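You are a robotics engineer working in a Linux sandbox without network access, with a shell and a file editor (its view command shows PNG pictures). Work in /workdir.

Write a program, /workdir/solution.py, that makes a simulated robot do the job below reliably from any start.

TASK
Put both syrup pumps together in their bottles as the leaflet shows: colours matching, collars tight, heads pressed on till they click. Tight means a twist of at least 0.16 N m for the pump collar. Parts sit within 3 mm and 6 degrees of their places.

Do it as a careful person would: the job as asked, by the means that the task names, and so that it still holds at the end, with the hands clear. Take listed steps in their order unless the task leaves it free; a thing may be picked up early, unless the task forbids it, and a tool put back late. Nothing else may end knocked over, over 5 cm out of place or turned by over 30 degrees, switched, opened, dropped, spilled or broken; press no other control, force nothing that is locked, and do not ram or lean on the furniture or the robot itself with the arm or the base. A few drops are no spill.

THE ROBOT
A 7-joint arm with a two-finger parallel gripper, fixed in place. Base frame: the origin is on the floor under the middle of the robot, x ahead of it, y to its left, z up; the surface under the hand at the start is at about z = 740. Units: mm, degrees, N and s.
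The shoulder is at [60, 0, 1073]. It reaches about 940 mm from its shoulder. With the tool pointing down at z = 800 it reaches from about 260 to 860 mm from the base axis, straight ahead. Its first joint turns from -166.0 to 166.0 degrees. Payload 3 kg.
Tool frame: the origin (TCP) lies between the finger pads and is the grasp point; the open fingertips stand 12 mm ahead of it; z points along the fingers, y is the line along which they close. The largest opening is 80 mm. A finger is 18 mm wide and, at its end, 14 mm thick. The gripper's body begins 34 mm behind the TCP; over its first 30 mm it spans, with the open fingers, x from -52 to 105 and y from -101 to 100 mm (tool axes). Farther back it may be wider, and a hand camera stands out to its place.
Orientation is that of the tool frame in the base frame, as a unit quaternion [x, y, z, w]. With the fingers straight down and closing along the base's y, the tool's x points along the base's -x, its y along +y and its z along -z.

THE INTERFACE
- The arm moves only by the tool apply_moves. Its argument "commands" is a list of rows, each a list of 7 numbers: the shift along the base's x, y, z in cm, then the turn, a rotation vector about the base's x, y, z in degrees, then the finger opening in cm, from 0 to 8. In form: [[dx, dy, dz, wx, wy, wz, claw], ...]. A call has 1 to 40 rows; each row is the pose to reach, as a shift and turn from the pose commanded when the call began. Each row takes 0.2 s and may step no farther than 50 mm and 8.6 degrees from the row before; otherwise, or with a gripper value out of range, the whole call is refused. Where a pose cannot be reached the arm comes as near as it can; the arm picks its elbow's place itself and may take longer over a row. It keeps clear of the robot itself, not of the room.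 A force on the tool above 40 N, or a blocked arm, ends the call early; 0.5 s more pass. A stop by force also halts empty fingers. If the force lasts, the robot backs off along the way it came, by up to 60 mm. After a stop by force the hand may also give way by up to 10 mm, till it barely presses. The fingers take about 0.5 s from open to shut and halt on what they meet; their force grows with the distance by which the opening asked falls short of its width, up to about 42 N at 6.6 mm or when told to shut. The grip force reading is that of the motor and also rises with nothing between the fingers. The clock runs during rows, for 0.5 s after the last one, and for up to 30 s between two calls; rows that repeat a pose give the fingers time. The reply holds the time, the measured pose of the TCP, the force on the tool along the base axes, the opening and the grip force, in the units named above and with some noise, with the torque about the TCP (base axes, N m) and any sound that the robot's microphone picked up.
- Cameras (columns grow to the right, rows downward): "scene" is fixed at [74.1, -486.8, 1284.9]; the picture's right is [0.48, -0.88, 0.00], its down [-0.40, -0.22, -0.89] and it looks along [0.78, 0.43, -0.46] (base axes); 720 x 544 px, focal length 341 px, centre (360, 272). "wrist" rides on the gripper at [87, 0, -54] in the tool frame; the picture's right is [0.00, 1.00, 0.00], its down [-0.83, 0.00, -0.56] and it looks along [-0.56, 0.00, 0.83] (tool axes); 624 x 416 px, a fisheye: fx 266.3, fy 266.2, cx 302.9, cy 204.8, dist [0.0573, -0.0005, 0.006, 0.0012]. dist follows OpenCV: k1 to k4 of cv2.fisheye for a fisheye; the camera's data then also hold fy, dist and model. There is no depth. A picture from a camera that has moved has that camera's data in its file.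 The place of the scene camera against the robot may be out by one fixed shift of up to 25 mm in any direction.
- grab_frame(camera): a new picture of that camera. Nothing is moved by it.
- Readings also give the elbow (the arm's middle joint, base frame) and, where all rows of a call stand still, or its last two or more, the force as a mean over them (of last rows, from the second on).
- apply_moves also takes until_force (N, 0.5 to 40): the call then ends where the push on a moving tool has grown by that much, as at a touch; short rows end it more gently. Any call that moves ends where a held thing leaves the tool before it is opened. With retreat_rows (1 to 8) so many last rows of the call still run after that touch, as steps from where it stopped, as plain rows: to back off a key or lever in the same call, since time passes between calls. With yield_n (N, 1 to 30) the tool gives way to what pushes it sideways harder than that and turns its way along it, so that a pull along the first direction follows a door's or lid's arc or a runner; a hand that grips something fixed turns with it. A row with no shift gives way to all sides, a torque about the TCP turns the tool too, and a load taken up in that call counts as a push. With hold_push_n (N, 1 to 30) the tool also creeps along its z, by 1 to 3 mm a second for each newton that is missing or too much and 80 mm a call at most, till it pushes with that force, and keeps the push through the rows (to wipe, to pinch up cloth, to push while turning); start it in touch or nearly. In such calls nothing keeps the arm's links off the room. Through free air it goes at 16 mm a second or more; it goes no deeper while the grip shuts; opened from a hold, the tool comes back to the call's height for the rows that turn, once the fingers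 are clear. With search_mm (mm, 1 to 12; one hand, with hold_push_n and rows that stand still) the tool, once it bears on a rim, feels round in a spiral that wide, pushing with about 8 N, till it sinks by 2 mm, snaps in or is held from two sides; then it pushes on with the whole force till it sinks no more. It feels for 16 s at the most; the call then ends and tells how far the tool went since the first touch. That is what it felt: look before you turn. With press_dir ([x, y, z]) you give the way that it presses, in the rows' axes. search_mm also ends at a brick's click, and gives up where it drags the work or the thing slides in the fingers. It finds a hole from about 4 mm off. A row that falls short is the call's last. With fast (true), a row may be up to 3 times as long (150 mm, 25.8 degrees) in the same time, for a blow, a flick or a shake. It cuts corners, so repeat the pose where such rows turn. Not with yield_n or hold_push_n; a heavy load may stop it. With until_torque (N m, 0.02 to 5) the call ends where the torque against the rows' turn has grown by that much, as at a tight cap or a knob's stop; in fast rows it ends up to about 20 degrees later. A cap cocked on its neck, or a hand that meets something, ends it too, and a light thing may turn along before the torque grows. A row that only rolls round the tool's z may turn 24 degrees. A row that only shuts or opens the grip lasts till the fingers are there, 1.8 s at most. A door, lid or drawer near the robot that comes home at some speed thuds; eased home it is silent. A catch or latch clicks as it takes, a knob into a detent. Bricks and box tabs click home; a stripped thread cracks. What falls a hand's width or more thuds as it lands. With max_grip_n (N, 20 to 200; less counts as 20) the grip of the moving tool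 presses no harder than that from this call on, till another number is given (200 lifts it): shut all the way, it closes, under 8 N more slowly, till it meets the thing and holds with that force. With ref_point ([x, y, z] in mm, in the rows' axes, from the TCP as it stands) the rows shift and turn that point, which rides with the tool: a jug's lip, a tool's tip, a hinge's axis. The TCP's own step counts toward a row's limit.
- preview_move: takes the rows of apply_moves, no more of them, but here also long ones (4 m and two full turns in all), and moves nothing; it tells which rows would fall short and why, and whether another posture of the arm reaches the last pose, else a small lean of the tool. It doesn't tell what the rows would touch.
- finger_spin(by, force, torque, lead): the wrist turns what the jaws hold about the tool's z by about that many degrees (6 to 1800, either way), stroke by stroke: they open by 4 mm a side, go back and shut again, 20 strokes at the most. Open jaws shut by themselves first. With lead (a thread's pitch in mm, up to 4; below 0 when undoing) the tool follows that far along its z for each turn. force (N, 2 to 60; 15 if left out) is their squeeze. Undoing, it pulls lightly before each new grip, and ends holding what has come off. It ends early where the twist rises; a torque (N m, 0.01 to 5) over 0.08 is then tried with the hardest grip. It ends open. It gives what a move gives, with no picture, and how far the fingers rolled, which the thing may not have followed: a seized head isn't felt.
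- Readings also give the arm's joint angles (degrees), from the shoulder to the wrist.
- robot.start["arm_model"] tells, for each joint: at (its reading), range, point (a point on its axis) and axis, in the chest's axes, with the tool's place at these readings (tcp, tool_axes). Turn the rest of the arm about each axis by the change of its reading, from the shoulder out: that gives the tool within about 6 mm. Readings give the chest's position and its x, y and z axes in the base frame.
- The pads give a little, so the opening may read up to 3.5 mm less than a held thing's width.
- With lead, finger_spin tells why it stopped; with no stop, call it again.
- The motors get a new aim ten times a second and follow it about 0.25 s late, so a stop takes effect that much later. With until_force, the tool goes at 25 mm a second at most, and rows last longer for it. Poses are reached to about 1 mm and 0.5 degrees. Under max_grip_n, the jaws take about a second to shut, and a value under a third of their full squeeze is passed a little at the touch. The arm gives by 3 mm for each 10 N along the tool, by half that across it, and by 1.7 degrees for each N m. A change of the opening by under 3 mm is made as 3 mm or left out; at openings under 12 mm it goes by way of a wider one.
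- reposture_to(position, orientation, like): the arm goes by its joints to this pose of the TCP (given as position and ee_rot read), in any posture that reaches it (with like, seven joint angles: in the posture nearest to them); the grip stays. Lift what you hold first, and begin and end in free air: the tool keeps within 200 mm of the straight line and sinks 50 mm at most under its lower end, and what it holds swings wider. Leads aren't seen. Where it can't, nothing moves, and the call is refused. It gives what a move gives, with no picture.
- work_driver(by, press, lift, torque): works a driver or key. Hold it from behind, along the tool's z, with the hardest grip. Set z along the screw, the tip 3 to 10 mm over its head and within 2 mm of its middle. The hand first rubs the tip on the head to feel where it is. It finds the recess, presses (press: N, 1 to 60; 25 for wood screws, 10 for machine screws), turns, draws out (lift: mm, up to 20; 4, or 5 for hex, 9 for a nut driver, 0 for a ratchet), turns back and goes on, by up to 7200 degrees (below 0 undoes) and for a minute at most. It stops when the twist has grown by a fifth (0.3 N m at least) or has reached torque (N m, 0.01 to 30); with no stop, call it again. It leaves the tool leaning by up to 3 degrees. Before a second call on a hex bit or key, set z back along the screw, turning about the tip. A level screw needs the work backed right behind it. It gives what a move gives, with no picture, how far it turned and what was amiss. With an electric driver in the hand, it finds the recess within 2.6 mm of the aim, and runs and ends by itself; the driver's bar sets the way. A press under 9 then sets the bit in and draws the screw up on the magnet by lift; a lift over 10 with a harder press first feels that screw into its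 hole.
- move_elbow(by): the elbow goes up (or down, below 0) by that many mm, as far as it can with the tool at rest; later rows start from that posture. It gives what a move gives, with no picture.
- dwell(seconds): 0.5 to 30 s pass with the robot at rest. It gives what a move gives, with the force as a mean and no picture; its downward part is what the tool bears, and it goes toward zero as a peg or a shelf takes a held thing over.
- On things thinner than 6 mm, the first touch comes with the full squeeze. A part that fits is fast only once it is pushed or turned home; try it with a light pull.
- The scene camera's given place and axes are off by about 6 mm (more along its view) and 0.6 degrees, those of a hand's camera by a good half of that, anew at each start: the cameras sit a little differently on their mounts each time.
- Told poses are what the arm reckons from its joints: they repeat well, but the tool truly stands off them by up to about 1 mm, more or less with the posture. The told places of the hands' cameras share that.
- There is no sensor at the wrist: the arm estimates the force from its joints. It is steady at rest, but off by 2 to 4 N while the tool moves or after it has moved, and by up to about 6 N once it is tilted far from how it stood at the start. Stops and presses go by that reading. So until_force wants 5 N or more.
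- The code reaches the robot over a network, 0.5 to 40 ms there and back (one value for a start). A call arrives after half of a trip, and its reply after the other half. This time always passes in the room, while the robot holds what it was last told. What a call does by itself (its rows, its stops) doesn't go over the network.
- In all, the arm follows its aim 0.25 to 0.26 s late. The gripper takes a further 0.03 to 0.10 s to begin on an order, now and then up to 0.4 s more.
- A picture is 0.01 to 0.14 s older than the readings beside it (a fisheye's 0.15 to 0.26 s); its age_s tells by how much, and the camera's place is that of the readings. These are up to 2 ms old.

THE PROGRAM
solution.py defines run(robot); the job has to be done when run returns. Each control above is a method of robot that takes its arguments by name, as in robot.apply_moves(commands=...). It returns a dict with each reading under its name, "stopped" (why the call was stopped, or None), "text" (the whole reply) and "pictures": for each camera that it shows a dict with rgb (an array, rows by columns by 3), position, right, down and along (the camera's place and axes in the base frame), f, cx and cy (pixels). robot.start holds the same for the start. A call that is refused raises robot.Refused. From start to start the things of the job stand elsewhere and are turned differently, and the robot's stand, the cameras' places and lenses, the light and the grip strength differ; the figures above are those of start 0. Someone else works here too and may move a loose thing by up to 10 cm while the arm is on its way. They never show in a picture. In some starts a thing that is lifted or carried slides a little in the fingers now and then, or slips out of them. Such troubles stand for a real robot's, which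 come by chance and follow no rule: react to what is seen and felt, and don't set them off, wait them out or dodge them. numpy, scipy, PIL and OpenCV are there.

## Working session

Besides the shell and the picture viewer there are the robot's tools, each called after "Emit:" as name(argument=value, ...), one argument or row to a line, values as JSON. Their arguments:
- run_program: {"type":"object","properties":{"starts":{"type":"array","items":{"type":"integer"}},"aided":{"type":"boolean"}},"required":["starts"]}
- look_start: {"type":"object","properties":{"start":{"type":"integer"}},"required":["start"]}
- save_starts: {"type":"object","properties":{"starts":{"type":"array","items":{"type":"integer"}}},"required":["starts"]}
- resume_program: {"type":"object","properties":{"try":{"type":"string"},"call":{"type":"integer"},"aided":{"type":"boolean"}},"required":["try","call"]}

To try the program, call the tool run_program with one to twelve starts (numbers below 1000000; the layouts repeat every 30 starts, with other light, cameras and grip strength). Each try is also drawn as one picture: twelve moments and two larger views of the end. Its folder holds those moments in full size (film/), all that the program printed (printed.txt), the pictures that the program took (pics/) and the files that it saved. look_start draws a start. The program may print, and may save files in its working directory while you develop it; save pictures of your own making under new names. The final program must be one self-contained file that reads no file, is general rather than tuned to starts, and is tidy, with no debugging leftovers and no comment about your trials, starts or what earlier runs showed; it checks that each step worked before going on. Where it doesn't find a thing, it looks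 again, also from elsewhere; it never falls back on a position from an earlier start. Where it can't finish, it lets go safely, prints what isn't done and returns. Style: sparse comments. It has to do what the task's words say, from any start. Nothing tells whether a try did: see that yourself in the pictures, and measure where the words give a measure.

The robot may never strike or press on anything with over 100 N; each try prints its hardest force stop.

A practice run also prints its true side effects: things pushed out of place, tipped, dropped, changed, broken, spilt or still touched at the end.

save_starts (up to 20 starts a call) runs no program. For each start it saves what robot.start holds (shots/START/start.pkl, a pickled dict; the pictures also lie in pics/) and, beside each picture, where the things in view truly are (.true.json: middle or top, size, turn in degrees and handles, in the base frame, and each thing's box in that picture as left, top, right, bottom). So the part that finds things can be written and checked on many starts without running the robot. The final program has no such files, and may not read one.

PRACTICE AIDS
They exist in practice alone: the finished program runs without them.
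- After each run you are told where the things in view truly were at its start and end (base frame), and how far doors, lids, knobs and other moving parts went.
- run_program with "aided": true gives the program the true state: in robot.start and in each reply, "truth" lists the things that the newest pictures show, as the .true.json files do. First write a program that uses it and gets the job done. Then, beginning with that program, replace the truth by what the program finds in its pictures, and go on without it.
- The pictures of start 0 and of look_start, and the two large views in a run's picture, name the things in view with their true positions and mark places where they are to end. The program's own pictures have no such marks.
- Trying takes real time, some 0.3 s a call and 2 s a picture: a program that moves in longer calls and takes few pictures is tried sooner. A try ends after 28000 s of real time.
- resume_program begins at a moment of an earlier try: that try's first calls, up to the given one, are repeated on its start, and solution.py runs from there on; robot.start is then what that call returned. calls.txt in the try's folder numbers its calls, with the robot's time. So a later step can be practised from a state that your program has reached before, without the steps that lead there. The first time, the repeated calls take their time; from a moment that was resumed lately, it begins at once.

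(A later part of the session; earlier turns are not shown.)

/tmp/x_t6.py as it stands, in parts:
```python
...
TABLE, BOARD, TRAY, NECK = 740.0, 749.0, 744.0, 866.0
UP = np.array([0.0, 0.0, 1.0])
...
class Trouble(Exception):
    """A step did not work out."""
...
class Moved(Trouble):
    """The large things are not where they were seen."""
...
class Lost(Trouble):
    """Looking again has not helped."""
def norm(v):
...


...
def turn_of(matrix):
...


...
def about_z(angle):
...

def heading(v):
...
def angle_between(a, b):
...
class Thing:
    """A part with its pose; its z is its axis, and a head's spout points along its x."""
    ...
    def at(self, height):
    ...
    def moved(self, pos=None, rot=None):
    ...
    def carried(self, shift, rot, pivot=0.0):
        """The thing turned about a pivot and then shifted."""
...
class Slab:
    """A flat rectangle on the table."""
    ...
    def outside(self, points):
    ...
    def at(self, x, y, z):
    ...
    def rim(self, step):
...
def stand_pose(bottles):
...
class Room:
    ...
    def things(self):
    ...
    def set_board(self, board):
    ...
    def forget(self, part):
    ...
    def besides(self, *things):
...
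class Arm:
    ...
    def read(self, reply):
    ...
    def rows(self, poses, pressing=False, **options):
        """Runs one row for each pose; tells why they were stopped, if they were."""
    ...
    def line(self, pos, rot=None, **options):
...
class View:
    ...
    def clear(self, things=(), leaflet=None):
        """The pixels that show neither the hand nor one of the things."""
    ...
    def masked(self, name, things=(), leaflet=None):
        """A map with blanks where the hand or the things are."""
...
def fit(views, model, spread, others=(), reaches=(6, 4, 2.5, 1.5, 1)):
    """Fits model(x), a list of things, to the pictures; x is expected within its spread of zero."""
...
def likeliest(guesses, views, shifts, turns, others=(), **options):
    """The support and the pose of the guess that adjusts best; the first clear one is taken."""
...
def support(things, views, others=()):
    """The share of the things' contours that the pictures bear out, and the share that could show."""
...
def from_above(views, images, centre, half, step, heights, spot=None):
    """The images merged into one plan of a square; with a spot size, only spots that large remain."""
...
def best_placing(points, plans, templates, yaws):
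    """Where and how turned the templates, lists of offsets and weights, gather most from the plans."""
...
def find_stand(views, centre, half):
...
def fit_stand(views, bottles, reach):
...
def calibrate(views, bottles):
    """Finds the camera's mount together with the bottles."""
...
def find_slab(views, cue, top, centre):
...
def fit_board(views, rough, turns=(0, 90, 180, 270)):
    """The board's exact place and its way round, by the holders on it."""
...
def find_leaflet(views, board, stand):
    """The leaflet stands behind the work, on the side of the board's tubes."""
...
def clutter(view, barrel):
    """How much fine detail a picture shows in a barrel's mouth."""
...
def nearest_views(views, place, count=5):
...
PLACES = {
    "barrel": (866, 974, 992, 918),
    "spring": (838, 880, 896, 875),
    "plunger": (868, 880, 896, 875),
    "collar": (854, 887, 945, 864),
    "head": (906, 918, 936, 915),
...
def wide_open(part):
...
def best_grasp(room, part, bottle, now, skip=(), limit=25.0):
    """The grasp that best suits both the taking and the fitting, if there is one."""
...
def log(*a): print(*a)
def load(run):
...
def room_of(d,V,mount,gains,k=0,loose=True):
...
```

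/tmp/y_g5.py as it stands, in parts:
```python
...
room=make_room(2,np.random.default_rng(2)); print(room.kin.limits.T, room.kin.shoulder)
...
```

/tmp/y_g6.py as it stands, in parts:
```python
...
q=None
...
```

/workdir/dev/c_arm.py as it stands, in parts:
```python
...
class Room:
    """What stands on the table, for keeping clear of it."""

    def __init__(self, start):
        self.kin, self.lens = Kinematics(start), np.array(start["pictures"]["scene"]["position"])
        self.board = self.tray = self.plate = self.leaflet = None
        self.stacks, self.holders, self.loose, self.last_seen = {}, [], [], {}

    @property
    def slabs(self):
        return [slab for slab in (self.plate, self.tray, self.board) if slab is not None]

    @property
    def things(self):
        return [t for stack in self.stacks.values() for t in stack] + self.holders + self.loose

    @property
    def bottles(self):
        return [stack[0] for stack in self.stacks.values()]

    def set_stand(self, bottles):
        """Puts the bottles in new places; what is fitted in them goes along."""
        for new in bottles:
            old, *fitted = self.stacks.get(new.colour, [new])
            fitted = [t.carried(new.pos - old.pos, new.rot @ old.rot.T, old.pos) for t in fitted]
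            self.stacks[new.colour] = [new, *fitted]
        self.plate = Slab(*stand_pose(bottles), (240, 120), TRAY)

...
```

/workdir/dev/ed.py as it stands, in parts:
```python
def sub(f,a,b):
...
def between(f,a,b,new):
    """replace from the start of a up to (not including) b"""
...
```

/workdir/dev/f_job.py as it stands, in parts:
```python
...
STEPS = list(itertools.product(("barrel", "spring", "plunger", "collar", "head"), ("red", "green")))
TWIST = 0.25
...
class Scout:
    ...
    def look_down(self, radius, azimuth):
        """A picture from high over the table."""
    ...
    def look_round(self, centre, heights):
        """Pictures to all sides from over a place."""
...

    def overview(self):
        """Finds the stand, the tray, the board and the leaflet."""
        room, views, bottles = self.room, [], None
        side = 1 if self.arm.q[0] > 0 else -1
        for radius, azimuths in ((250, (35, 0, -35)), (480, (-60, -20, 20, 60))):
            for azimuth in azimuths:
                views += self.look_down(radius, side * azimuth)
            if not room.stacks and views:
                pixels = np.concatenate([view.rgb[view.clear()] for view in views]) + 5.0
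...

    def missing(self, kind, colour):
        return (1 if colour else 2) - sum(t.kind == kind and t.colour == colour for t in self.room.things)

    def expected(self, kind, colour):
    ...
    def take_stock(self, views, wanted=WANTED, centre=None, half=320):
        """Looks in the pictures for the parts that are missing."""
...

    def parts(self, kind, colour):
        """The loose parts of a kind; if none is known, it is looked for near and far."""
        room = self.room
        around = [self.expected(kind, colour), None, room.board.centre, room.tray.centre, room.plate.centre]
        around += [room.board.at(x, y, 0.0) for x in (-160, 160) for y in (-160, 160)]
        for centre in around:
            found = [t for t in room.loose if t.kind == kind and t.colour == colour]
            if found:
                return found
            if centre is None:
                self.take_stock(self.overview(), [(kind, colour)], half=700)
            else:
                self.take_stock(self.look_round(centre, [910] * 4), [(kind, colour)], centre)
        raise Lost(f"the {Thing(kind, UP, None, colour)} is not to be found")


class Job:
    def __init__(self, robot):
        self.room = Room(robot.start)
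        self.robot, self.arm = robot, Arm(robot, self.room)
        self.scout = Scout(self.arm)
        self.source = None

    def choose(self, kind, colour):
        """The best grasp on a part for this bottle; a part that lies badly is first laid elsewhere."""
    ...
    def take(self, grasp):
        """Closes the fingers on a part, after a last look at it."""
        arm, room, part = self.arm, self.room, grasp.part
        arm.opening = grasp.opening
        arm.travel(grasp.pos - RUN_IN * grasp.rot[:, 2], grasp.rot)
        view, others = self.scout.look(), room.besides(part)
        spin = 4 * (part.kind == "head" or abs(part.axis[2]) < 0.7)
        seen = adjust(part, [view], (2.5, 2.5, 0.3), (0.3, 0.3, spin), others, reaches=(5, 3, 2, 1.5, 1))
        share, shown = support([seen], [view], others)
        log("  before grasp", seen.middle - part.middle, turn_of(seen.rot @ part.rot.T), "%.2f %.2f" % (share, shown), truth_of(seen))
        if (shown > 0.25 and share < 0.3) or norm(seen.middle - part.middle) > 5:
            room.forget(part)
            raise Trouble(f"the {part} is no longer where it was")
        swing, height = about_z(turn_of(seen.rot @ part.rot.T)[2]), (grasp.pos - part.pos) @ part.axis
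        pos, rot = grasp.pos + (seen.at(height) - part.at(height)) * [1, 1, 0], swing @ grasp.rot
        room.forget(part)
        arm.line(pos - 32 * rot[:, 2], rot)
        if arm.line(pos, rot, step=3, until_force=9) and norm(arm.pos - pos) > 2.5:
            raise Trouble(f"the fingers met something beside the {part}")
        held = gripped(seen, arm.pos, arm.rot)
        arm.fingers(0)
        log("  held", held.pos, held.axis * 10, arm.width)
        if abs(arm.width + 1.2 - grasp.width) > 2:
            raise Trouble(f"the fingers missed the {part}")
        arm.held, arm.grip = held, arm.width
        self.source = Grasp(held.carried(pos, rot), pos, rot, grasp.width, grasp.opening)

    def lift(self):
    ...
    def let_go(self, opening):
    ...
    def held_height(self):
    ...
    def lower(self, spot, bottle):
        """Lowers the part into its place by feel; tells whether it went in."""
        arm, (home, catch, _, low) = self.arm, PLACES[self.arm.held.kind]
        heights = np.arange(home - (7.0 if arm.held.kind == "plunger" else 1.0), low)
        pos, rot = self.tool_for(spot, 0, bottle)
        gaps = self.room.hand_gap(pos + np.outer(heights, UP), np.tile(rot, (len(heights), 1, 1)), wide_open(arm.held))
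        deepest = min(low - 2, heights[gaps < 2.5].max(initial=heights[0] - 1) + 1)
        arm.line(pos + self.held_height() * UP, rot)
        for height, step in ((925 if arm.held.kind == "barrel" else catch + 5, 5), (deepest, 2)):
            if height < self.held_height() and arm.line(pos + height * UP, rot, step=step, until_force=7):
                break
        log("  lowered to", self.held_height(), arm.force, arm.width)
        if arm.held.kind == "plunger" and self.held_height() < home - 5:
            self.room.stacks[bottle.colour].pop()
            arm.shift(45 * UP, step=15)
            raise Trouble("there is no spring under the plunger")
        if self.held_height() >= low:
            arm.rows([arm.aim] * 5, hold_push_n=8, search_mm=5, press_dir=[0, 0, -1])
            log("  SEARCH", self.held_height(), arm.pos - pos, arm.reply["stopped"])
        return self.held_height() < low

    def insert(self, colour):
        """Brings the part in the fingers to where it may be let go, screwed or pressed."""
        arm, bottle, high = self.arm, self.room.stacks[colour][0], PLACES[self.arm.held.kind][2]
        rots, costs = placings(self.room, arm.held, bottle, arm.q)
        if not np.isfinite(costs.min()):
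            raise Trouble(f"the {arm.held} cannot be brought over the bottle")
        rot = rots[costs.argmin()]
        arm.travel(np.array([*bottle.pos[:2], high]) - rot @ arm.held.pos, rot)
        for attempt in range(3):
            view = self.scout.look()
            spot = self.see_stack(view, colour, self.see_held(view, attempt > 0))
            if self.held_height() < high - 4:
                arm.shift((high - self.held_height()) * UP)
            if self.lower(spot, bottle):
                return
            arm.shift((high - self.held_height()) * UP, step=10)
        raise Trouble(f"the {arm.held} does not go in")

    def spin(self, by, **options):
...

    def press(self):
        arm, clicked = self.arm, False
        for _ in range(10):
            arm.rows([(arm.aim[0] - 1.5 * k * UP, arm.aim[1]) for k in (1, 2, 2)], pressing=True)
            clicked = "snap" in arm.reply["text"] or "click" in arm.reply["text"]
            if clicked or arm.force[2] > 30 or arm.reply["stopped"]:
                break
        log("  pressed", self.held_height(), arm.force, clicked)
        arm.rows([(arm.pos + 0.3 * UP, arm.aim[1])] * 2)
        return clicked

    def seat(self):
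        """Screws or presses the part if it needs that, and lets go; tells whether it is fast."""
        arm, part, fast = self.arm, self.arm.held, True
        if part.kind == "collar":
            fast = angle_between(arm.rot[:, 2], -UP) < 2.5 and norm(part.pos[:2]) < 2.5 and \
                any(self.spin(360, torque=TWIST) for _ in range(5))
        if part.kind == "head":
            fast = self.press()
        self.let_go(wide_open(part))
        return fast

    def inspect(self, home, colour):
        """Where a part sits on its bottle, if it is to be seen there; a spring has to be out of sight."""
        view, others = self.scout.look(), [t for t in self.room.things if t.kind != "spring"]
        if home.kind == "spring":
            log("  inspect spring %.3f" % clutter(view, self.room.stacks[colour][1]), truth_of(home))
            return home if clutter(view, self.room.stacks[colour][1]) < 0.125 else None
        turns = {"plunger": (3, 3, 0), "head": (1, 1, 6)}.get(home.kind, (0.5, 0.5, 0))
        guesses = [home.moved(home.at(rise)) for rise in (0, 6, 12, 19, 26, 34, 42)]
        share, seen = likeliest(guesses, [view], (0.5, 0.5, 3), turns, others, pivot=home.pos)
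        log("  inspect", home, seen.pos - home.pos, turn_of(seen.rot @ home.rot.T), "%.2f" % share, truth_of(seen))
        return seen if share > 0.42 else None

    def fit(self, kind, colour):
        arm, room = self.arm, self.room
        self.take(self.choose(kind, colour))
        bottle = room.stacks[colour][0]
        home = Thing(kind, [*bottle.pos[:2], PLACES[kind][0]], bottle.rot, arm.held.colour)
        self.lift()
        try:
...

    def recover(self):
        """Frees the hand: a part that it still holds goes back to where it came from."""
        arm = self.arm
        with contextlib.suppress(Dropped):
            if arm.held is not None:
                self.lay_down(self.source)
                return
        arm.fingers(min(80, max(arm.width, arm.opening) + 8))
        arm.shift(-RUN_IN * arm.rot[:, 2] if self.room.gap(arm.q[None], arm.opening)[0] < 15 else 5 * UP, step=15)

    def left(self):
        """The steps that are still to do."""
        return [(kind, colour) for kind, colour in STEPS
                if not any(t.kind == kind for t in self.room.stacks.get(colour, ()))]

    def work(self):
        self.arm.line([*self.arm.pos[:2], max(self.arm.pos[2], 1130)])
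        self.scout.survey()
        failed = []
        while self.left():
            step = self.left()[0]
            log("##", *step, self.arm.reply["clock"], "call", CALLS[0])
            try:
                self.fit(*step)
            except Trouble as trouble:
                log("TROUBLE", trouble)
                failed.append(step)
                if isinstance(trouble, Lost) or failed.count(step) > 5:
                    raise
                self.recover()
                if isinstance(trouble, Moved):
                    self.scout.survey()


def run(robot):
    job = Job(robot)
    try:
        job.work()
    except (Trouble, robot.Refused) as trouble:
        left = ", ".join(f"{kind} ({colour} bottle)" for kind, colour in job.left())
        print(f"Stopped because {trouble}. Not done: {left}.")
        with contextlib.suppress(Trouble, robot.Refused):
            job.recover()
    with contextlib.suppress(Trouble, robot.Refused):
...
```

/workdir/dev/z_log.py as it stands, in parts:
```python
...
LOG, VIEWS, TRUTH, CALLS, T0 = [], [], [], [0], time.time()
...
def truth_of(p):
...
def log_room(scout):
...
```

```bash
cd /workdir; cat dev/e_plan.py dev/off.py dev/x.sh dev/lg.sh dev/t6.py; ls runs
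```

```text
# ---------------------------------------------------------------- grasps

# heights along a part's axis: the best one to hold it at, and the lowest from which it can be fitted
HOLDS = {"barrel": (-15, -30), "spring": (27, 22), "plunger": (42, 26), "collar": (35, 35), "head": (18, 0)}
# height of a part's origin: at home, where it may first catch, while its place is looked at, and low enough to let go
PLACES = {
    "barrel": (866, 974, 992, 918),
    "spring": (838, 880, 896, 875),
    "plunger": (868, 880, 896, 875),
    "collar": (854, 887, 945, 864),
    "head": (906, 918, 936, 915),
}
RUN_IN = 40.0


class Grasp:
    def __init__(self, part, pos, rot, width, opening):
        self.part, self.pos, self.rot, self.width, self.opening = part, pos, rot, width, opening
        self.cost = 0.0


def in_tool(part, pos, rot):
    return part.carried(-pos, rot.T, pos)


def gripped(part, pos, rot):
    """The part in the tool frame, once the fingers have squared and centred it."""
    held = in_tool(part, pos, rot)
    held = held.carried(0, turn_onto(held.axis, held.axis * [1, 0, 1]), held.at(-held.pos @ held.axis))
    return held.moved(held.pos * [1, 0, 1])


def wide_open(part):
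    return 2 * part.shape.radius + 16


def posture_cost(room, pos, rot, now=None):
    q, spare = room.kin.solve(pos, rot)
    gap = room.arm_gap(q)
    cost = np.maximum(0, 20 - spare) / 4 + np.maximum(0, 45 - gap) / 10
    if now is not None:
        cost += np.abs(q - now).max(1) / 150
    return np.where((spare > 3) & (gap > 8), cost, np.inf)


def hidden_share(part, eyes, others):
    """How much of the part each eye finds hidden, or set against other things."""
    points = part.skin()[::len(part.shape.skin) // 12]
    hidden, crowded = np.zeros((2, len(eyes), len(points)), bool)
    for other in others:
        if norm(other.middle - part.middle) < 170:
            hidden |= other.blocks(eyes[:, None], points, 1)
            crowded |= other.blocks(eyes[:, None], points, 3, 9)
    return hidden.mean(1) + 0.3 * crowded.mean(1)


def placings(room, held, bottle, now=None):
    """Tool rotations that set the held part upright into a bottle, with their costs."""
    yaws = heading(bottle.rot[:, 0]) + (np.zeros(1) if held.kind == "head" else np.arange(0, 360, 15.0))
    rot = about_z(yaws) @ held.rot.T
    home, _, high, low = PLACES[held.kind]
    pos = np.array([*bottle.pos[:2], max(home, low - 8)]) - rot @ held.pos
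    costs = posture_cost(room, np.vstack([pos, pos + (high - low + 8) * UP]), np.vstack([rot, rot]), now)
    gap = np.min([box_gap(room.points(room.stacks[bottle.colour][1:]), pos, rot, *hand_boxes(0, fingers=False), 30.0),
                  room.hand_gap(pos, rot, wide_open(held), skip=room.stacks[bottle.colour])], 0)
    return rot, costs.reshape(2, -1).mean(0) * 1.5 + np.where(gap < 2, np.inf, (30 - gap) / 10)


def approaches(part, fitting):
    """Tool poses round a part: its width there, the room it needs, the tool's lean against its axis, and a cost."""
    best, lowest = HOLDS[part.kind]
    slim, upright = part.shape.radius < 17, abs(part.axis[2]) > 0.7
    spins = np.arange(0.0, 360, 7.5) if upright else \
        heading(UP @ part.rot) + np.add.outer([0, 180], np.arange(-24.0, 25, 6)).ravel()
    spin, aside, skew, lean = grid(spins, (0.0, -3, 3) if slim and upright else [0.0],
                                   (0.0, -9, 9, -18, 18) if slim else [0.0],
                                   np.arange(-90.0, 91, 5) if fitting else np.arange(-180.0, 180, 5))
    rot = part.rot @ about_z(spin) @ about_x(skew) @ about_y(-lean) @ DOWN
    tilt, roll = angle_between(rot[:, :, 2], -UP), np.abs(rot[:, 2, 1])
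    heights = best + np.arange(-90.0, 40, 2)
    i, height = grid(np.flatnonzero((tilt < 51) & (roll < 0.45)), heights[heights >= (lowest if fitting else -200)])
    cos, sin = np.cos(np.radians(lean[i])), np.abs(np.sin(np.radians(lean[i])))
    radius, bottom, top = part.shape.solid.T[..., None]
    middle, reach = height - 2 * cos, 10 * np.abs(cos) + 9 * sin
    overlap = np.minimum(top, middle + reach) - np.maximum(bottom, middle - reach)
    widest = (radius * (overlap > -1.5)).max(0)
    length = (np.maximum(overlap, 0) * (radius == widest)).sum(0)
    cost = (tilt / 25 + 12 * roll + np.abs(skew) / 3 + np.abs(aside) / 1.5)[i] + np.maximum(14 - length, 0) / 3
    cost += np.minimum(np.abs(height - best) / 6, 2.5)
    if fitting:
        cost += np.abs(lean[i]) / 12 + 1.5 * (lean[i] < -40) + 4 * (part.kind == "collar") * (lean[i] != 0)
    if part.kind == "head":
        spout = np.abs(np.sin(np.radians(spin[i])))
        cost += np.where((spout > 0.5) & (widest > 15), np.inf, 6 * spout)
    keep = (length > 7.9) & np.isfinite(cost)
    i, width = i[keep], 2 * widest[keep]
    pos = part.at(height[keep]) + aside[i, None] * level(spin[i]) @ part.rot.T
    return pos, rot[i], width, width + np.abs(skew[i]) / 2.6, lean[i], cost[keep]


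def grasps(room, part, now, fitting, skip, enough):
    """The grasps that are free of all things, the likely best first, as long as their cost is below enough()."""
    pos, rot, width, span, lean, cost = approaches(part, fitting)
    skip = [part, *skip]
    cloud = room.points(skip)
    for batch in np.array_split(np.argsort(cost), len(cost) // 250 + 1):
        if not len(batch) or cost[batch[0]] >= enough():
            return
        for size in np.unique(span[batch]):
            i = batch[span[batch] == size]
            rise = np.maximum(0, 1.2 - room.height(pos[i], rot[i], size + 8))
            pos[i] += rise[:, None] * unit(UP - rot[i, 2, 1:2] * rot[i, :, 1])
            cost[i] += np.where(rise > 10.5, np.inf, rise / 4)
            for points, boxes in ((cloud, hand_boxes(size + 8)), (part.skin(), hand_boxes(0, fingers=False))):
                i = i[cost[i] < enough()]
                if len(i):
                    cost[i[box_gap(points, pos[i], rot[i], *boxes, 1.0) < 0.5]] = np.inf
        batch = batch[cost[batch] < enough()]
        if not len(batch):
            continue
        cost[batch] += posture_cost(room, pos[batch], rot[batch], now)
        cost[batch] += 3 * hidden_share(part, pos[batch] + rot[batch] @ (CAMERA - RUN_IN * UP), room.besides(*skip))
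        for i, spare in itertools.product(batch[np.argsort(cost[batch])], (9, 6.5, 4)):
            grasp = Grasp(part, pos[i], rot[i], width[i], span[i] + 2 * spare)
            grasp.cost = cost[i] + (9 - spare) / 2
            if grasp.cost >= enough():
                continue
            way = pos[i] + np.vstack([np.outer([0, -13, -26, -RUN_IN], rot[i, :, 2]), np.outer([20, 45, 70], UP)])
            rots = np.tile(rot[i], (len(way), 1, 1))
            gap = box_gap(cloud, way, rots, *hand_boxes(grasp.opening), 8.0).min()
            grasp.cost += (8 - gap) ** 2 / 10
            if gap > 0.5 and grasp.cost < enough() and room.height(way[:1], rots[:1], grasp.opening)[0] > 0.5:
                yield grasp, lean[i]


def can_work(room, grasp):
    ends = grasp.pos + [-RUN_IN * grasp.rot[:, 2], 70 * UP]
    return np.isfinite(posture_cost(room, ends, np.array([grasp.rot] * 2))).all()


def best_grasp(room, part, bottle, now, skip=(), limit=25.0):
    """The grasp that best suits both the taking and the fitting, if there is one."""
    best, place_costs = None, {}
    for way_round in [part] + [part.flipped()] * (part.kind == "spring"):
        for grasp, lean in grasps(room, way_round, now, True, [part, *skip], lambda: limit - 0.5):
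            held = gripped(way_round, grasp.pos, grasp.rot)
            key = lean, round((held.pos @ held.axis) / 15), part.kind == "head" and round(heading(held.rot[1]))
            if key not in place_costs:
                place_costs[key] = placings(room, held, bottle)[1].min()
            grasp.cost += place_costs[key]
            if grasp.cost < limit and can_work(room, grasp):
                best, limit, grasp.lean = grasp, grasp.cost, lean
    if best:
        part.pos, part.rot, best.part = best.part.pos, best.part.rot, part
    if best: log("  grasp", part, "cost %.1f" % best.cost, "lean", best.lean, "h", (best.pos - best.part.pos) @ best.part.axis, "open", best.opening, best.pos, best.rot[:, 2] * 10, best.rot[:, 0] * 10)
    return best


def free_spots(room, part):
    """Poses of the part on flat and empty ground amid the work, the best first."""
    corners = np.vstack([slab.rim(100) for slab in (*room.slabs, room.leaflet)])[:, :2].astype(np.float32)
    hull, skin = cv2.convexHull(corners), (part.skin() - part.middle)[::5]
    x, y = grid(*[np.arange(a, b, 20.0) for a, b in zip(corners.min(0), corners.max(0))])
    places = np.array([(*p, 0) for p in zip(x, y) if cv2.pointPolygonTest(hull, p, True) > 25])
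    cloud = room.points([part])
    low, tall = (KDTree(points[:, :2]) for points in (cloud, cloud[cloud[:, 2] > 795]))
    spots = []
    for yaw in np.arange(0, 360, 30.0):
        feet = places[:, None] + skin @ about_z(yaw).T
        floor, gap = room.floor(feet, 3.0), low.query(feet[..., :2])[0].min(1)
        cost = -np.minimum(gap, 40) / 8 - np.minimum(tall.query(places[:, :2])[0], 130) / 15
        cost += norm((places - part.middle)[:, :2]) / 150 + abs(wrap(yaw)) / 120
        for i in np.flatnonzero((np.ptp(floor, axis=1) == 0) & (gap > 16)):
            spots.append((cost[i], places[i] + (floor[i, 0] - skin[:, 2].min()) * UP, yaw))
    for _, middle, yaw in sorted(spots, key=lambda spot: spot[0]):
        yield part.carried(middle - part.middle, about_z(yaw), part.middle)


def best_move(room, part, bottle, now, skip=()):
    """A grasp, and a pose in which to lay the part down so that it can be fitted from there."""
    upended, found, limit = part.axis[2] < -0.7, [], 25.0
    for grasp, lean in grasps(room, part, now, False, skip, lambda: limit):
        if (not upended or 125 < abs(lean) < 145) and can_work(room, grasp):
            found.append((grasp, lean))
            limit = min(limit, grasp.cost + 1) * (len(found) < 20)
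    for grasp, lean in sorted(found, key=lambda f: f[0].cost)[:3]:
        laid = part.carried(0, turn(90 * np.sign(lean) * upended * grasp.rot[:, 1]), part.middle)
        held, ends = gripped(part, grasp.pos, grasp.rot), []
        with room.without(part):
            for spot in itertools.islice(free_spots(room, laid), 0, 500, 7):
                rot = spot.rot @ held.rot.T
                end = Grasp(spot, spot.pos - rot @ held.pos, rot, grasp.width, grasp.width + 14)
                end.pos += UP * max(0.5, 1.5 - room.height(end.pos[None], rot[None], end.opening)[0])
                if room.hand_gap(end.pos[None], rot[None], end.opening)[0] > 8 and can_work(room, end):
                    then = best_grasp(room, spot, bottle, now, limit=min([22] + [e.cost for e in ends]))
                    if then:
                        end.cost = then.cost
                        ends.append(end)
                if ends and ends[-1].cost < 13:
                    break
        if ends:
            return grasp, ends[-1]
    return None


# offline helpers
import pickle,time,sys,json
np.set_printoptions(precision=1, suppress=True, linewidth=200)
def log(*a): print(*a)
def load(run):
    d=pickle.load(open(run+'/data.pkl','rb')); mount=np.zeros(6); gains=np.ones(3)
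    V={n:View(v['pic'],v['pos'],v['rot'],v['width'],mount,gains) for n,v in d['views'].items()}
    return d,V,mount,gains
def overlay(view,things,extra=None,mask=None,crop=None,size=380,name=''):
    im=view.rgb[:,:,::-1].copy()
    if mask is not None: im[~mask]=im[~mask]*0.5+np.array([100,0,60])
    U=[]
    for t in things:
        l,n,sh,ou=(a[0] for a in t.shape.contour(((view.eye-t.pos)@t.rot)[None],2.5))
        U.append(view.project(l[sh]@t.rot.T+t.pos))
    if extra is not None: U.append(view.project(extra))
    M=np.array([[-1.,0,623],[0,-1,415]]); wh=(624,416)
    if crop is not None:
        c=view.project(crop[0]); h=crop[1]*266/norm(crop[0]-view.eye); sc=size/2/h
        M=np.array([[-sc,0,size/2+sc*c[0]],[0,-sc,size/2+sc*c[1]]]); wh=(size,size)
    im=cv2.warpAffine(im,M,wh,flags=cv2.INTER_CUBIC)
    for q in (np.vstack(U)@M[:,:2].T+M[:,2] if U else []):
        if abs(q).max()<2000: cv2.circle(im,(int(q[0]*16),int(q[1]*16)),12,(255,0,255),-1,cv2.LINE_AA,4)
    cv2.putText(im,name,(3,15),0,.5,(0,255,255)); return im
def sheet(ims,nc,f='/workdir/v.jpg'):
    ims=list(ims)
    while len(ims)%nc: ims.append(ims[0]*0)
    cv2.imwrite(f,np.vstack([np.hstack(ims[i:i+nc]) for i in range(0,len(ims),nc)]),[1,90])
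def room_of(d,V,mount,gains,k=0,loose=True):
    r=d['rooms'][k]; mount[:]=r['mount']; gains[:]=r['gains']; room=Room(d['start'])
    room.set_stand(bottles_at(*r['stand'])); room.set_board(Slab(*r['board'])); room.tray=Slab(*r['tray']); room.leaflet=Slab(*r['leaflet'])
    if loose: room.loose=[Thing(*t) for t in r['loose']]
    return room
def truths(d,i,kind): return [t for t in d['views'][i]['truth'] if kind in t['name']]
#!/bin/bash
cd /workdir; cat dev/a_base.py dev/b_things.py dev/c_arm.py dev/d_view.py $(ls dev/d_wfind.py 2>/dev/null) dev/e_plan.py dev/off.py dev/$1.py > /tmp/x_$1.py; n=$1; shift; OMP_NUM_THREADS=1 python /tmp/x_$n.py "$@"
#!/bin/bash
# lg.sh RUN from_pattern nlines
grep -v "judge\|  rows\|travel planned\|  posture\|^slab\|^board\|^stand\|^leaflet\|^elbow\|^chest\|^fingers r\|^strokes\|^stopped" /workdir/runs/$1/log.txt | awk '/^  view/{v=v" "$2; next} /^  grasp/{g=$0; next} {if(g){print substr(g,1,125); g=""} if(v){$0=$0" <v"v">"; v=""} print}' | sed -n "/${2:-.}/,\$p" | sed 's/  */ /g; s/\[ /[/g; s/ \]/]/g' | cut -c1-${4:-170} | head -${3:-60}
d,V,mount,gains=load('runs/015_start1'); room=room_of(d,V,mount,gains)
p=np.array([502.2,-81.4,755.]); vs=[V[i] for i in range(3,14)]
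h=Hunt(room,vs,'spring',None); P=h.places(room.board.centre,320); print(np.array(P)); print(h.judge(p)[0])
nv=nearest_views(vs,p)[:4]; ims=[overlay(v,[],crop=(p,60),size=300,name=str(3+vs.index(v))) for v in nv]
for v in nv:
    w=View(dict(v.lens,rgb=np.dstack([np.nan_to_num(h.images[v]*200,nan=30).astype(np.uint8)]*3)),v.pos,v.rot,v.width,mount,gains); ims.append(overlay(w,[],crop=(p,60),size=300))
sheet(ims,4)
003_start8
004_start8
005_start16
006_start8
007_start8
008_start8
009_start8
010_start0
010_start17
010_start7
011_start0
012_start0
012_start7
013_start0
014_start7
015_start0
015_start1
015_start2
015_start7
```

```bash
cd /workdir; cat dev/mkroom.py dev/mk.sh dev/ed.py; for s in 1 2; do grep -B3 -A0 "^DROP" runs/015_start$s/log.txt | cut -c1-150; grep "^##\|^DROP" runs/015_start$s/log.txt | cut -c1-60 | tr '\n' ';'; echo; done
cat > dev/t6.py <<'E'
d,V,mount,gains=load('runs/015_start7')
last=None
for i in V:
    T=[t for t in d['views'][i]['truth'] if 'bottle' in t['name'] or 'stand' in t['name']]
    s=[(t['name'],np.round(t['centre'],0).tolist(),round(t['yaw'])) for t in T]
    if len(T)>=3 and s!=last: print(i,s); last=s
for r in ('015_start0','015_start1','015_start2','015_start7','012_start0','012_start7'):
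    d=pickle.load(open('runs/'+r+'/data.pkl','rb')); T=[t for v in d['views'].values() for t in v['truth'] if 'tray' in t['name']]
    print(r,d['rooms'][0]['tray'][:2],T[0]['centre'],T[0]['yaw'],T[0]['size'])
E
dev/x.sh t6
```

```text
# prints code that presets a job's room from a logged run: python dev/mkroom.py 012_start7
import pickle,sys,numpy as np
r=pickle.load(open('runs/'+sys.argv[1]+'/data.pkl','rb'))['rooms'][0]
def L(x): return [L(y) for y in x] if isinstance(x,(tuple,list)) else np.round(x,4).tolist() if isinstance(x,(np.ndarray,np.floating)) else x
print('R=',{k:L(v) for k,v in r.items()})
print('''def preset(job):
    room=job.room; job.scout.mount[:]=R['mount']; job.scout.gains[:]=R['gains']
    room.set_stand(bottles_at(*R['stand'])); room.set_board(Slab(*R['board'])); room.tray=Slab(*R['tray']); room.leaflet=Slab(*R['leaflet'])
    room.loose=[Thing(*t) for t in R['loose']]''')
#!/bin/bash
cd /workdir; cat dev/a_base.py dev/b_things.py dev/c_arm.py dev/d_view.py dev/d_wfind.py dev/e_plan.py dev/f_job.py dev/z_log.py $1 > solution.py; python -c "import solution" && rm -rf __pycache__; wc -l solution.py
def sub(f,a,b):
    f='/workdir/dev/'+f+'.py'; s=open(f).read(); assert s.count(a)==1,(f,s.count(a),a); open(f,'w').write(s.replace(a,b))
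def between(f,a,b,new):
    """replace from the start of a up to (not including) b"""
    f='/workdir/dev/'+f+'.py'; s=open(f).read(); assert s.count(a)==1,(f,s.count(a),a); i=s.index(a); j=s.index(b,i+1) if b else len(s); open(f,'w').write(s[:i]+new+s[j:])
  rows 2  [ 786.5 -231.4  790.6] off [-0.   0.3 -0.3] F [ 0.1 -0.1  0.4] w 10.0 t 406.5  
  held [-0.7  0.  41.6] [  0.  -0. -10.] 10.0
  rows 4  [ 786.3 -231.6  860.4] off [-0.2  0.1 -0.4] F [-0.4 -0.5  0. ] w 10.0 t 407.8  
DROP stopped in row 7: the held thing left the tool; the commanded pose is now the measured one [760.1  33.  943.3] 0.0
## barrel red 132.2 call 53;## barrel green 160.5 call 69;## spring red 194.6 call 87;## spring green 221.4 call 103;## plunger red 375.2 call 180;## plunger green 396.7 call 194;DROP stopped in row 7: the held thing left the tool; the com;## plunger green 412.1 call 203;## collar red 455.7 call 228;## collar green 640.3 call 255;## head red 745.2 call 279;
  rows 2  [ 678.1 -205.1  775.9] off [ 0.1 -0.4 -0.1] F [ 2.1 -0.   1.5] w 14.5 t 184.6  
  held [ 0.3  0.  27. ] [  0.   0. -10.] 14.5
  rows 4  [ 677.6 -204.7  845.8] off [-0.4  0.1 -0.2] F [ 1.5  0.7 -1. ] w 14.5 t 185.9  
DROP stopped in row 8: the held thing left the tool; the commanded pose is now the measured one [ 693.8   60.3 1010.3] 0.0
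--
  rows 2  [ 784.6 -238.7  791.3] off [0.3 0.  0.2] F [1.8 0.8 1. ] w 10.3 t 243.9  
  held [ 0.2  0.  42.5] [  0.  -0. -10.] 10.3
  rows 4  [ 784.5 -238.7  860.8] off [ 0.1  0.  -0.4] F [ 2.  -0.1 -1.4] w 10.3 t 245.3  
DROP stopped in row 11: the held thing left the tool; the commanded pose is now the measured one [804.5 103.2 985.4] 0.0
## barrel red 62.5 call 34;## barrel green 121.2 call 50;## spring red 148.7 call 64;## spring green 173.3 call 78;DROP stopped in row 8: the held thing left the tool; the com;## spring green 190.3 call 87;## plunger red 235.1 call 113;DROP stopped in row 11: the held thing left the tool; the co;## plunger red 253.1 call 125;## plunger red 331.9 call 170;
015_start0 (array([610.9, 336.5,   0. ]), np.float64(0.0)) [610.0, 330.0, 746.0] 90.0 [280.0, 300.0, 13.0]
015_start1 (array([661.2, 484.9,   0. ]), np.float64(0.0)) [660.0, 480.0, 746.0] 90.0 [280.0, 300.0, 13.0]
015_start2 (array([714.8, 434.5,   0. ]), np.float64(0.0)) [710.0, 430.0, 746.0] 90.0 [280.0, 300.0, 13.0]
015_start7 (array([613.4, 332.2,   0. ]), np.float64(0.0)) [610.0, 330.0, 746.0] 90.0 [280.0, 300.0, 13.0]
012_start0 (array([610.7, 335.8,   0. ]), np.float64(0.0)) [610.0, 330.0, 746.0] 90.0 [280.0, 300.0, 13.0]
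012_start7 (array([613.2, 332.1,   0. ]), np.float64(0.0)) [610.0, 330.0, 746.0] 90.0 [280.0, 300.0, 13.0]
```

```bash
cd /workdir; cat > dev/t6.py <<'E'
d,V,mount,gains=load('runs/015_start7')
print(set(t['name'] for v in d['views'].values() for t in v['truth']))
last={}
for i in V:
    for t in d['views'][i]['truth']:
        if 'bottle' in t['name'] or 'stand' in t['name'] or 'rack' in t['name']:
            s=(np.round(t['centre'],0).tolist(),round(t['yaw']))
            if last.get(t['name'])!=s: print(i,t['name'],s); last[t['name']]=s
E
dev/x.sh t6; grep -n "^##\|  spin\|TROUBLE\|  inspect\|lowered" runs/015_start7/log.txt | sed -n '/collar red/,$p' | cut -c1-190 | head -20; grep -A8 "lowered" runs/015_start7/log.txt | tail -32 | cut -c1-200 | head -24
```

```text
{'syrup stand', 'green pump head', 'pump barrel', 'syrup pump leaflet', 'red pump head', 'pump tray', 'green plunger', 'drying board', 'pump spring', 'pump collar', 'red plunger'}
0 syrup stand ([562.0, 42.0, 803.0], -72)
37 syrup stand ([559.0, 48.0, 803.0], -72)
248:## collar red 253.8 call 130
268:  lowered to 860.4 [-1.3 -0.3  0.6] 42.2
269:  spin None [542.7 100.7 891.4] 64.4 304.1 1, 8.1, -5.2, 138.6, 1.2, 33.6, 83.9]
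275:  spin the twist at the wrist rose to the torque asked for [542.2 100.7 889. ] 64.4 341.0 74.0]
284:  inspect collar [-0.  -0.1 -0.8] [ 0.1 -0.   0. ] 0.88 err [-0.1 -0.3 -1.3] tilt 0 yaw 50.0
285:## collar green 343.4 call 146
305:  lowered to 860.3 [-1.   0.7  0.5] 41.2
306:  spin None [580.2 -17.4 892. ] 63.4 394.2 8, 11.6, -6.5, 133.4, 1.7, 35.0, 39.3]
312:  spin the twist at the wrist rose to the torque asked for [580.1 -17.3 890.3] 63.4 431.7 65.9]
321:  inspect collar [-0.  -0.   4.7] [-0.1 -0.  -0. ] 0.16 err [ 2.  -6.5  4.2] tilt 0 yaw 95.0
322:TROUBLE the collar is not on its bottle
325:## collar green 436.3 call 164
410:TROUBLE there is no way to take the collar
  rows 13  [ 761.7 -102.6  821.7] off [-0.3 -0.7 -0.3] F [-0.8  2.1  0.4] w 29.0 t 236.8  
  travel planned [-8. 46. -0. 87. -0. 47. 44.] got [-1. 47. -9. 87. 10. 47. 38.] gap [120.7]
--
  lowered to 868.0 [-0.2  0.4  1.7] 10.2
  rows 2  [580.8 -17.2 910.1] off [0. 0. 0.] F [-0.3  0.6  0.7] w 32.3 t 252.5  
  rows 4  [581.2 -17.6 949.7] off [-0.3  0.1 -0.4] F [ 1.4  0.9 -0.3] w 32.3 t 253.8  
  view 31 real 448
  inspect green plunger [-0.3  0.5  1. ] [-0.7 -1.4  0. ] 0.75 err [-1.9  0.3  0.7] tilt 0 yaw -136.0
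## collar red 253.8 call 130
  grasp collar cost 1.6 lean 0.0 h 35.0 open 61.0 [670.  279.2 779. ] [  0.   0. -10.] [-8.7  5.   0. ]
  grasp collar cost 1.7 lean 0.0 h 35.0 open 61.0 [670.2 379.3 779. ] [  0.   0. -10.] [-8.7  5.   0. ]
  rows 12  [670.1 279.3 818.9] off [ 0.1  0.1 -0.1] F [-1.1  0.2 -0.4] w 61.1 t 257.9  
--
  lowered to 860.4 [-1.3 -0.3  0.6] 42.2
  spin None [542.7 100.7 891.4] 64.4 304.1 1, 8.1, -5.2, 138.6, 1.2, 33.6, 83.9]
elbow: [182.0, 29.8, 1374.0]
chest position: [-0.1, -0.0, 1073.0]
chest axes: [[1.0, 0.0, 0.0], [0.0, 1.0, 0.0], [0.0, 0.0, 1.0]]
fingers rolled: 360.0
strokes: 3
  spin the twist at the wrist rose to the torque asked for [542.2 100.7 889. ] 64.4 341.0 74.0]
chest position: [-0.1, -0.0, 1073.0]
--
  lowered to 860.3 [-1.   0.7  0.5] 41.2
```

```bash
cd /workdir; cat > dev/t6.py <<'E'
import glob,os
out=[]
for s in range(30):
    T={}
    for f in glob.glob('shots/%d/**/*.true.json'%s,recursive=True):
        j=json.load(open(f)); j=j if isinstance(j,list) else j.get('things',j)
        for t in j: T[t['name'],tuple(np.round(t['centre'],-1))]=t
    tr=[t for t in T.values() if 'tray' in t['name']]
    if not tr: continue
    tr=tr[0]; sl=Slab(tr['centre'],tr['yaw'],tr['size'][:2],744)
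    out.append((s,[ (t['name'].split()[-1][0],int(sl.outside(np.array(t['centre']))),t['tilt']) for t in T.values() if 'head' in t['name'] or 'collar' in t['name']]))
for o in out: print(o[0],' '.join('%s%d/%d'%x for x in o[1]),end=' | ')
E
dev/x.sh t6
```

```text
0 c-89/0 h-90/0 c-89/0 h-89/0 | 1 c-89/0 h-90/0 c-89/0 h-89/0 | 3 c-89/0 h-90/0 c-89/0 h-89/0 | 6 c-89/0 h-90/0 c-89/0 h-89/0 | 12 c-89/0 h-89/0 c-89/0 h-90/0 | 14 c-89/0 h-90/0 c-89/0 h-89/0 | 15 c-89/0 h-90/0 c-89/0 h-89/0 | 18 c-89/0 h-89/0 c-89/0 h-90/0 | 21 c-89/0 h-90/0 c-89/0 h-89/0 | 23 c-89/0 h-90/0 c-89/0 h-89/0 | 24 c-89/0 h-90/0 c-89/0 h-89/0 | 
```

```bash
cd /workdir/dev; cp -r /workdir/dev /tmp/dev_015; python - <<'E'
from ed import *
between('d_wfind','def fit_stand(','def calibrate(','''def fit_stand(views, things, reach, others=()):
    """Fits the two bottles, and the parts that follow them in the list, as one body."""
    centre = (things[0].pos + things[1].pos) / 2
    return fit(views, lambda x: [t.carried([*x[:2], 0], about_z(x[2]), centre) for t in things],
               (reach, reach, reach / 2), others, reach * np.array([1, 0.7, 0.5, 0.4]))


''')
between('d_wfind','def find_slab(','def fit_board(','''def find_slab(views, cue, top, centre):
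    images, yaw = [v.masked(cue) for v in views], 0
    for half, step, yaws, width in ((600, 5, np.arange(0, 180, 2.0), 5), (260, 2, np.arange(-2, 2.1, 0.5), 2.5)):
        points, plan = from_above(views, images, centre, half, step, (top,))
        bands = [Slab((0, 0), 0, (300 + 2 * d, 280 + 2 * d), 0).rim(10) for d in (-40, -14, -width, width, 14)]
        weights = np.concatenate([np.full(len(b), w / len(b) / 3) for b, w in zip(bands, (1, 1, 1, -1, -1))])
        score, centre, yaw = best_placing(points, [plan], [(np.vstack(bands), weights)], yaw + yaws)
    log("slab", cue, score, centre, yaw)
    return Slab(centre, yaw, (300, 280), top) if score > 0.3 else None


''')
E
cd ..; cat > dev/t6.py <<'E'
for r in ('015_start0','015_start1','015_start2','015_start7'):
    d,V,mount,gains=load('runs/'+r); room=room_of(d,V,mount,gains); T=[t for v in d['views'].values() for t in v['truth'] if 'tray' in t['name']]
    L=open('runs/'+r+'/log.txt').read().split('\nslab')[0]; n=L.count('  view')
    print(r,T[0]['centre'],n)
    for z in (744,747,750): t0=time.time(); find_slab([V[i] for i in range(n)],'blue',z,room.plate.centre)
    print(time.time()-t0)
E
dev/x.sh t6
```

```text
015_start0 [610.0, 330.0, 746.0] 6
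slab blue 0.70432675 [609.3 334.7] 0.5
slab blue 0.73774344 [609.3 332.7] 0.5
slab blue 0.7279625 [609.3 330.7] 0.5
0.9316532611846924
015_start1 [660.0, 480.0, 746.0] 6
slab blue 0.7030548 [662.9 482.2] -0.5
slab blue 0.730909 [660.9 482.2] -0.5
slab blue 0.75372165 [659.9 481.2] -0.5
1.3540828227996826
015_start2 [710.0, 430.0, 746.0] 6
slab blue 0.6399264 [716.1 434. ] -0.5
slab blue 0.6645055 [714.1 432. ] -0.5
slab blue 0.68294746 [711.1 431. ] -0.5
0.9248182773590088
015_start7 [610.0, 330.0, 746.0] 6
slab blue 0.6990229 [611.5 331.6] -0.5
slab blue 0.73715174 [611.5 331.6] -0.5
slab blue 0.74866915 [609.5 329.6] -0.5
1.0342450141906738
```

```bash
cd /workdir/dev; python - <<'E'
from ed import *
sub('d_wfind','centre, half, step, (top,))','centre, half, step, (750,))')
sub('e_plan','''        for i in np.flatnonzero((np.ptp(floor, axis=1) == 0) & (gap > 16)):''','''        off_rim = np.abs(room.tray.outside(feet)).min(1) > 35
        for i in np.flatnonzero((np.ptp(floor, axis=1) == 0) & (gap > 16) & off_rim):''')
sub('e_plan','norm((places - part.middle)[:, :2]) / 150','norm((places - part.middle)[:, :2]) / 110')

sub('c_arm','''    def set_stand(self, bottles):
        """Puts the bottles in new places; what is fitted in them goes along."""
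        for new in bottles:''','''    @property
    def stand(self):
        """The bottles, followed by what shows on them."""
        return self.bottles + [t for stack in self.stacks.values() for t in stack[1:] if t.kind != "spring"]

    def set_stand(self, things):
        """Puts the bottles in new places; what is fitted in them goes along."""
        for new in things[:2]:''')
sub('c_arm','Slab(*stand_pose(bottles), (240, 120), TRAY)','Slab(*stand_pose(things), (240, 120), TRAY)')

between('f_job','    def overview(self):','    def missing(','''    def look_over(self, radius, azimuths):
        side = 1 if self.arm.q[0] > np.radians(np.mean(azimuths)) else -1
        return [view for azimuth in sorted(azimuths)[::-side] for view in self.look_down(radius, azimuth)]

    def overview(self):
        """Finds the stand, the tray, the board and the leaflet."""
        room, views, bottles = self.room, [], None
        for radius, azimuths in ((250, (-35, 0, 35)), (480, (-60, -20, 20, 60))):
            views += self.look_over(radius, azimuths)
            if not room.stacks and views:
                pixels = np.concatenate([view.rgb[view.clear()] for view in views]) + 5.0
                self.gains[:] = np.median(pixels[:, 1:2] / pixels, 0)
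            bottles = views and find_stand(views, self.shoulder + [450, 0, 0], 750)
            if bottles:
                break
        else:
            raise Lost("the bottles are not to be seen")
        centre = stand_pose(bottles)[0]
        for offsets in ((-30, 0, 30), (-55, -15, 15, 55)):
            views += self.look_over(540, heading(centre - self.shoulder[:2]) + np.array(offsets))
            if not room.stacks:
                bottles = calibrate(views, bottles)
            tray, board = find_slab(views, "blue", TRAY, centre), find_slab(views, "wood", BOARD, centre)
            board = board and fit_board(nearest_views(views, board.at(0, 0, BOARD), 3), board)
            leaflet = board and find_leaflet(views, board, centre)
            if tray and leaflet:
                room.tray, room.leaflet = tray, leaflet
                room.set_board(board)
                room.set_stand(fit_stand(views, bottles, 4))
                return views
        raise Lost("the tray, the board or the leaflet is not to be seen")

    def survey(self):
        room, first = self.room, not self.room.stacks
        room.loose = []
        for _ in range(2):
            views = self.overview()
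            near = self.look_round(room.plate.centre, (920, 960, 920, 960))
            both = near + nearest_views(views, room.bottles[0].pos, 3)
            stand = calibrate(both, room.bottles) if first else fit_stand(near, fit_stand(both, room.stand, 7), 3)
            log("mount", self.mount * 10, support(stand, near))
            if len(near) > 2 and support(stand, near)[0] > (0.5 if first else 0.35):
                break
        else:
            raise Lost("the bottles do not show clearly")
        room.set_stand(stand)
        for view in views:
            view.maps.clear()
        views = views[-3:] + near + self.look_round(room.board.centre, [900] * 4)
        room.set_board(fit_board(views[-4:], room.board, (0,)) or room.board)
        self.take_stock(views)
        log_room(self)

    def follow_stand(self, views, unsure):
        """Keeps up with the stand, which may have slid under a push or a twist."""
        before = [t for t in self.room.stand if t is not unsure]
        after = fit_stand(views, fit_stand(views, before, 9, [unsure]), 3, [unsure])
        share, shift = support(after, views, [unsure])[0], max(norm(a.pos - b.pos) for a, b in zip(after, before))
        log("  follow", after[0].pos - before[0].pos, after[1].pos - before[1].pos, "%.2f" % share)
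        if share < 0.33:
            raise Moved("the bottles are no longer where they were")
        if shift > 1.5:
            self.room.set_stand(after)

''')
sub('f_job','side = 1 if self.arm.q[0] > np.radians(np.mean(azimuths)) else -1','side = 1 if self.arm.q[0] > np.mean(azimuths) else -1')
between('f_job','    def parts(self','class Job:','''    def parts(self, kind, colour):
        """The loose parts of a kind; one that is missing is looked for near and far."""
        room = self.room
        around = [self.expected(kind, colour), None, room.board.centre, room.tray.centre, room.plate.centre]
        around += [room.board.at(x, y, 0.0) for x in (-160, 160) for y in (-160, 160)]
        for centre in around:
            if centre is None:
                views = self.look_over(480, heading(room.plate.centre - self.shoulder) + np.array([-55, -20, 20, 55]))
                self.take_stock(views, [(kind, colour)], half=700)
            elif self.missing(kind, colour) > 0:
                self.take_stock(self.look_round(centre, [910] * 4), [(kind, colour)], centre)
            found = [t for t in room.loose if t.kind == kind and t.colour == colour]
            if found:
                return found
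        raise Lost(f"the {Thing(kind, UP, None, colour)} is not to be found")


''')
sub('f_job','''        self.source = None
''','''        self.source, self.fast, self.done = None, False, set()
''')
sub('f_job','''        if (shown > 0.25 and share < 0.3) or norm(seen.middle - part.middle) > 5:
            room.forget(part)
            raise Trouble(f"the {part} is no longer where it was")
''','''        if shown > 0.25 and share < 0.3:
            room.forget(part)
            raise Moved(f"the {part} is no longer where it was")
        if norm(seen.middle - part.middle) > 4:
            room.forget(part)
            if share > 0.55:
                room.loose.append(seen)
            raise Trouble(f"the {part} has shifted")
''')
sub('f_job','''        if arm.held.kind == "plunger" and self.held_height() < home - 5:
            self.room.stacks[bottle.colour].pop()
            arm.shift(45 * UP, step=15)
            raise Trouble("there is no spring under the plunger")
''','')
sub('f_job','''            if self.lower(spot, bottle):
                return
            arm.shift((high - self.held_height()) * UP, step=10)
        raise Trouble(f"the {arm.held} does not go in")
''','''            inside = self.lower(spot, bottle)
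            hollow = arm.held.kind == "plunger" and self.held_height() < home - 5
            if inside and not hollow:
                return
            arm.shift((high - self.held_height()) * UP, step=10)
            if hollow:
                self.done.remove((self.room.stacks[colour].pop().kind, colour))
                raise Trouble("there is no spring under the plunger")
        raise Moved(f"the {arm.held} does not go in")
''')
sub('f_job','arm, bottle, high = self.arm, self.room.stacks[colour][0], PLACES[self.arm.held.kind][2]','arm, bottle, (home, _, high, _) = self.arm, self.room.stacks[colour][0], PLACES[self.arm.held.kind]')
between('f_job','    def press(self):','    def recover(self):','''    def press(self):
        """Presses a head on till it clicks or will go no farther."""
        arm, home = self.arm, False
        for _ in range(10):
            arm.rows([(arm.aim[0] - 1.5 * k * UP, arm.aim[1]) for k in (1, 2, 2)], pressing=True)
            home = "snap" in arm.reply["text"] or "click" in arm.reply["text"] or arm.force[2] > 32
            if home or arm.reply["stopped"]:
                break
        log("  pressed", self.held_height(), arm.force, home)
        arm.rows([(arm.pos + 0.3 * UP, arm.aim[1])] * 2)
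        return home

    def seat(self):
        """Screws or presses the part in the fingers if it needs that; tells whether it is fast."""
        part = self.arm.held
        if part.kind == "collar":
            square = angle_between(self.arm.rot[:, 2], -UP) < 2.5 and norm(part.pos[:2]) < 2.5
            return square and any(self.spin(360, torque=TWIST) for _ in range(5))
        return part.kind != "head" or self.press()

    def bring(self, kind, colour):
        """Takes a part to its bottle and seats it."""
        arm, room = self.arm, self.room
        self.take(self.choose(kind, colour))
        bottle = room.stacks[colour][0]
        home = Thing(kind, [*bottle.pos[:2], PLACES[kind][0]], bottle.rot, arm.held.colour)
        self.fast = False
        self.lift()
        try:
            self.insert(colour)
            self.fast = self.seat()
        except Dropped:
            if norm((arm.pos - bottle.pos)[:2]) > 60:
                raise
        room.stacks[colour].append(home)
        self.let_go(wide_open(home))

    def inspect(self, views, colour):
        """Where the newest part sits on its bottle, if it is to be seen there; a spring has to be out of sight."""
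        stack = self.room.stacks[colour]
        home, others = stack[-1], [t for t in self.room.besides(stack[-1]) if t.kind != "spring"]
        if home.kind == "spring":
            log("  inspect spring", ["%.3f" % clutter(view, stack[1]) for view in views], truth_of(home))
            return home if np.mean([clutter(view, stack[1]) for view in views]) < 0.125 else None
        turns = {"plunger": (1, 1, 0), "head": (1, 1, 6)}.get(home.kind, (0.5, 0.5, 0))
        guesses = [home.moved(home.at(rise)) for rise in (0, 6, 12, 19, 26, 34, 42)]
        share, seen = likeliest(guesses, views, (0.7, 0.7, 3), turns, others, pivot=home.pos)
        log("  inspect", home, seen.pos - home.pos, turn_of(seen.rot @ home.rot.T), "%.2f" % share, truth_of(seen))
        return seen if share > 0.4 else None

    def confirm(self, kind, colour):
        """Looks whether the part sits right, and mends it if it does not."""
        scout, stack = self.scout, self.room.stacks[colour]
        height = max(t.at(t.shape.high)[2] for t in stack) + 65
        views = scout.look_round(stack[0].pos, [height] * (3 if self.fast else 4))
        scout.follow_stand(views, stack[-1])
        stack, seen = self.room.stacks[colour], self.inspect(views, colour)
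        home = stack.pop()
        if seen and kind == "spring" and not self.fast:
            scout.take_stock(views, [(kind, None)], home.pos)
            seen = seen if scout.missing(kind, None) else None
        if seen is None:
            self.room.forget(home)
            raise Trouble(f"the {home} is not on its bottle")
        proud = (seen.pos - home.pos)[2] > (4 if kind == "plunger" else 2.2)
        askew = kind == "head" and abs(turn_of(seen.rot @ home.rot.T)[2]) > 4
        try:
            if proud or askew or (kind in ("collar", "head") and not self.fast):
                log("  MEND")
                self.mend(seen, stack[0])
            else:
                self.done.add((kind, colour))
        finally:
            stack.append(home)

    def mend(self, part, bottle):
        """Takes a part that does not sit right once more and seats it again."""
        grasp = best_grasp(self.room, part, bottle, self.arm.q)
        if grasp is None:
            raise Lost(f"the {part} cannot be set right")
        self.room.loose.append(part)
        try:
            self.take(grasp)
            jammed, self.fast = self.fast, False
            if part.kind != "collar":
                self.lower(bottle.pos, bottle)
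            elif jammed:
                self.spin(-500)
            self.fast = self.seat()
        finally:
            self.room.loose = [t for t in self.room.loose if norm(t.pos - part.pos) > 20]
            self.let_go(wide_open(part))

''')
between('f_job','    def left(self):','def run(','''    def left(self):
        return [step for step in STEPS if step not in self.done]

    def work(self):
        self.arm.line([*self.arm.pos[:2], max(self.arm.pos[2], 1130)])
        tries, surveyed = [], False
        while self.left():
            step = kind, colour = self.left()[0]
            log("##", *step, self.arm.reply["clock"], "call", CALLS[0])
            tries.append(step)
            if tries.count(step) > 9:
                raise Lost(f"the {kind} will not sit right")
            try:
                if not surveyed:
                    self.scout.survey()
                    surveyed = True
                if self.room.stacks[colour][-1].kind != kind:
                    self.bring(kind, colour)
                self.confirm(kind, colour)
            except Lost:
                raise
            except Trouble as trouble:
                log("TROUBLE", trouble)
                surveyed = surveyed and not isinstance(trouble, Moved)
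                self.recover()


''')
E
cd ..; dev/mk.sh
```

```text
1792 solution.py
```

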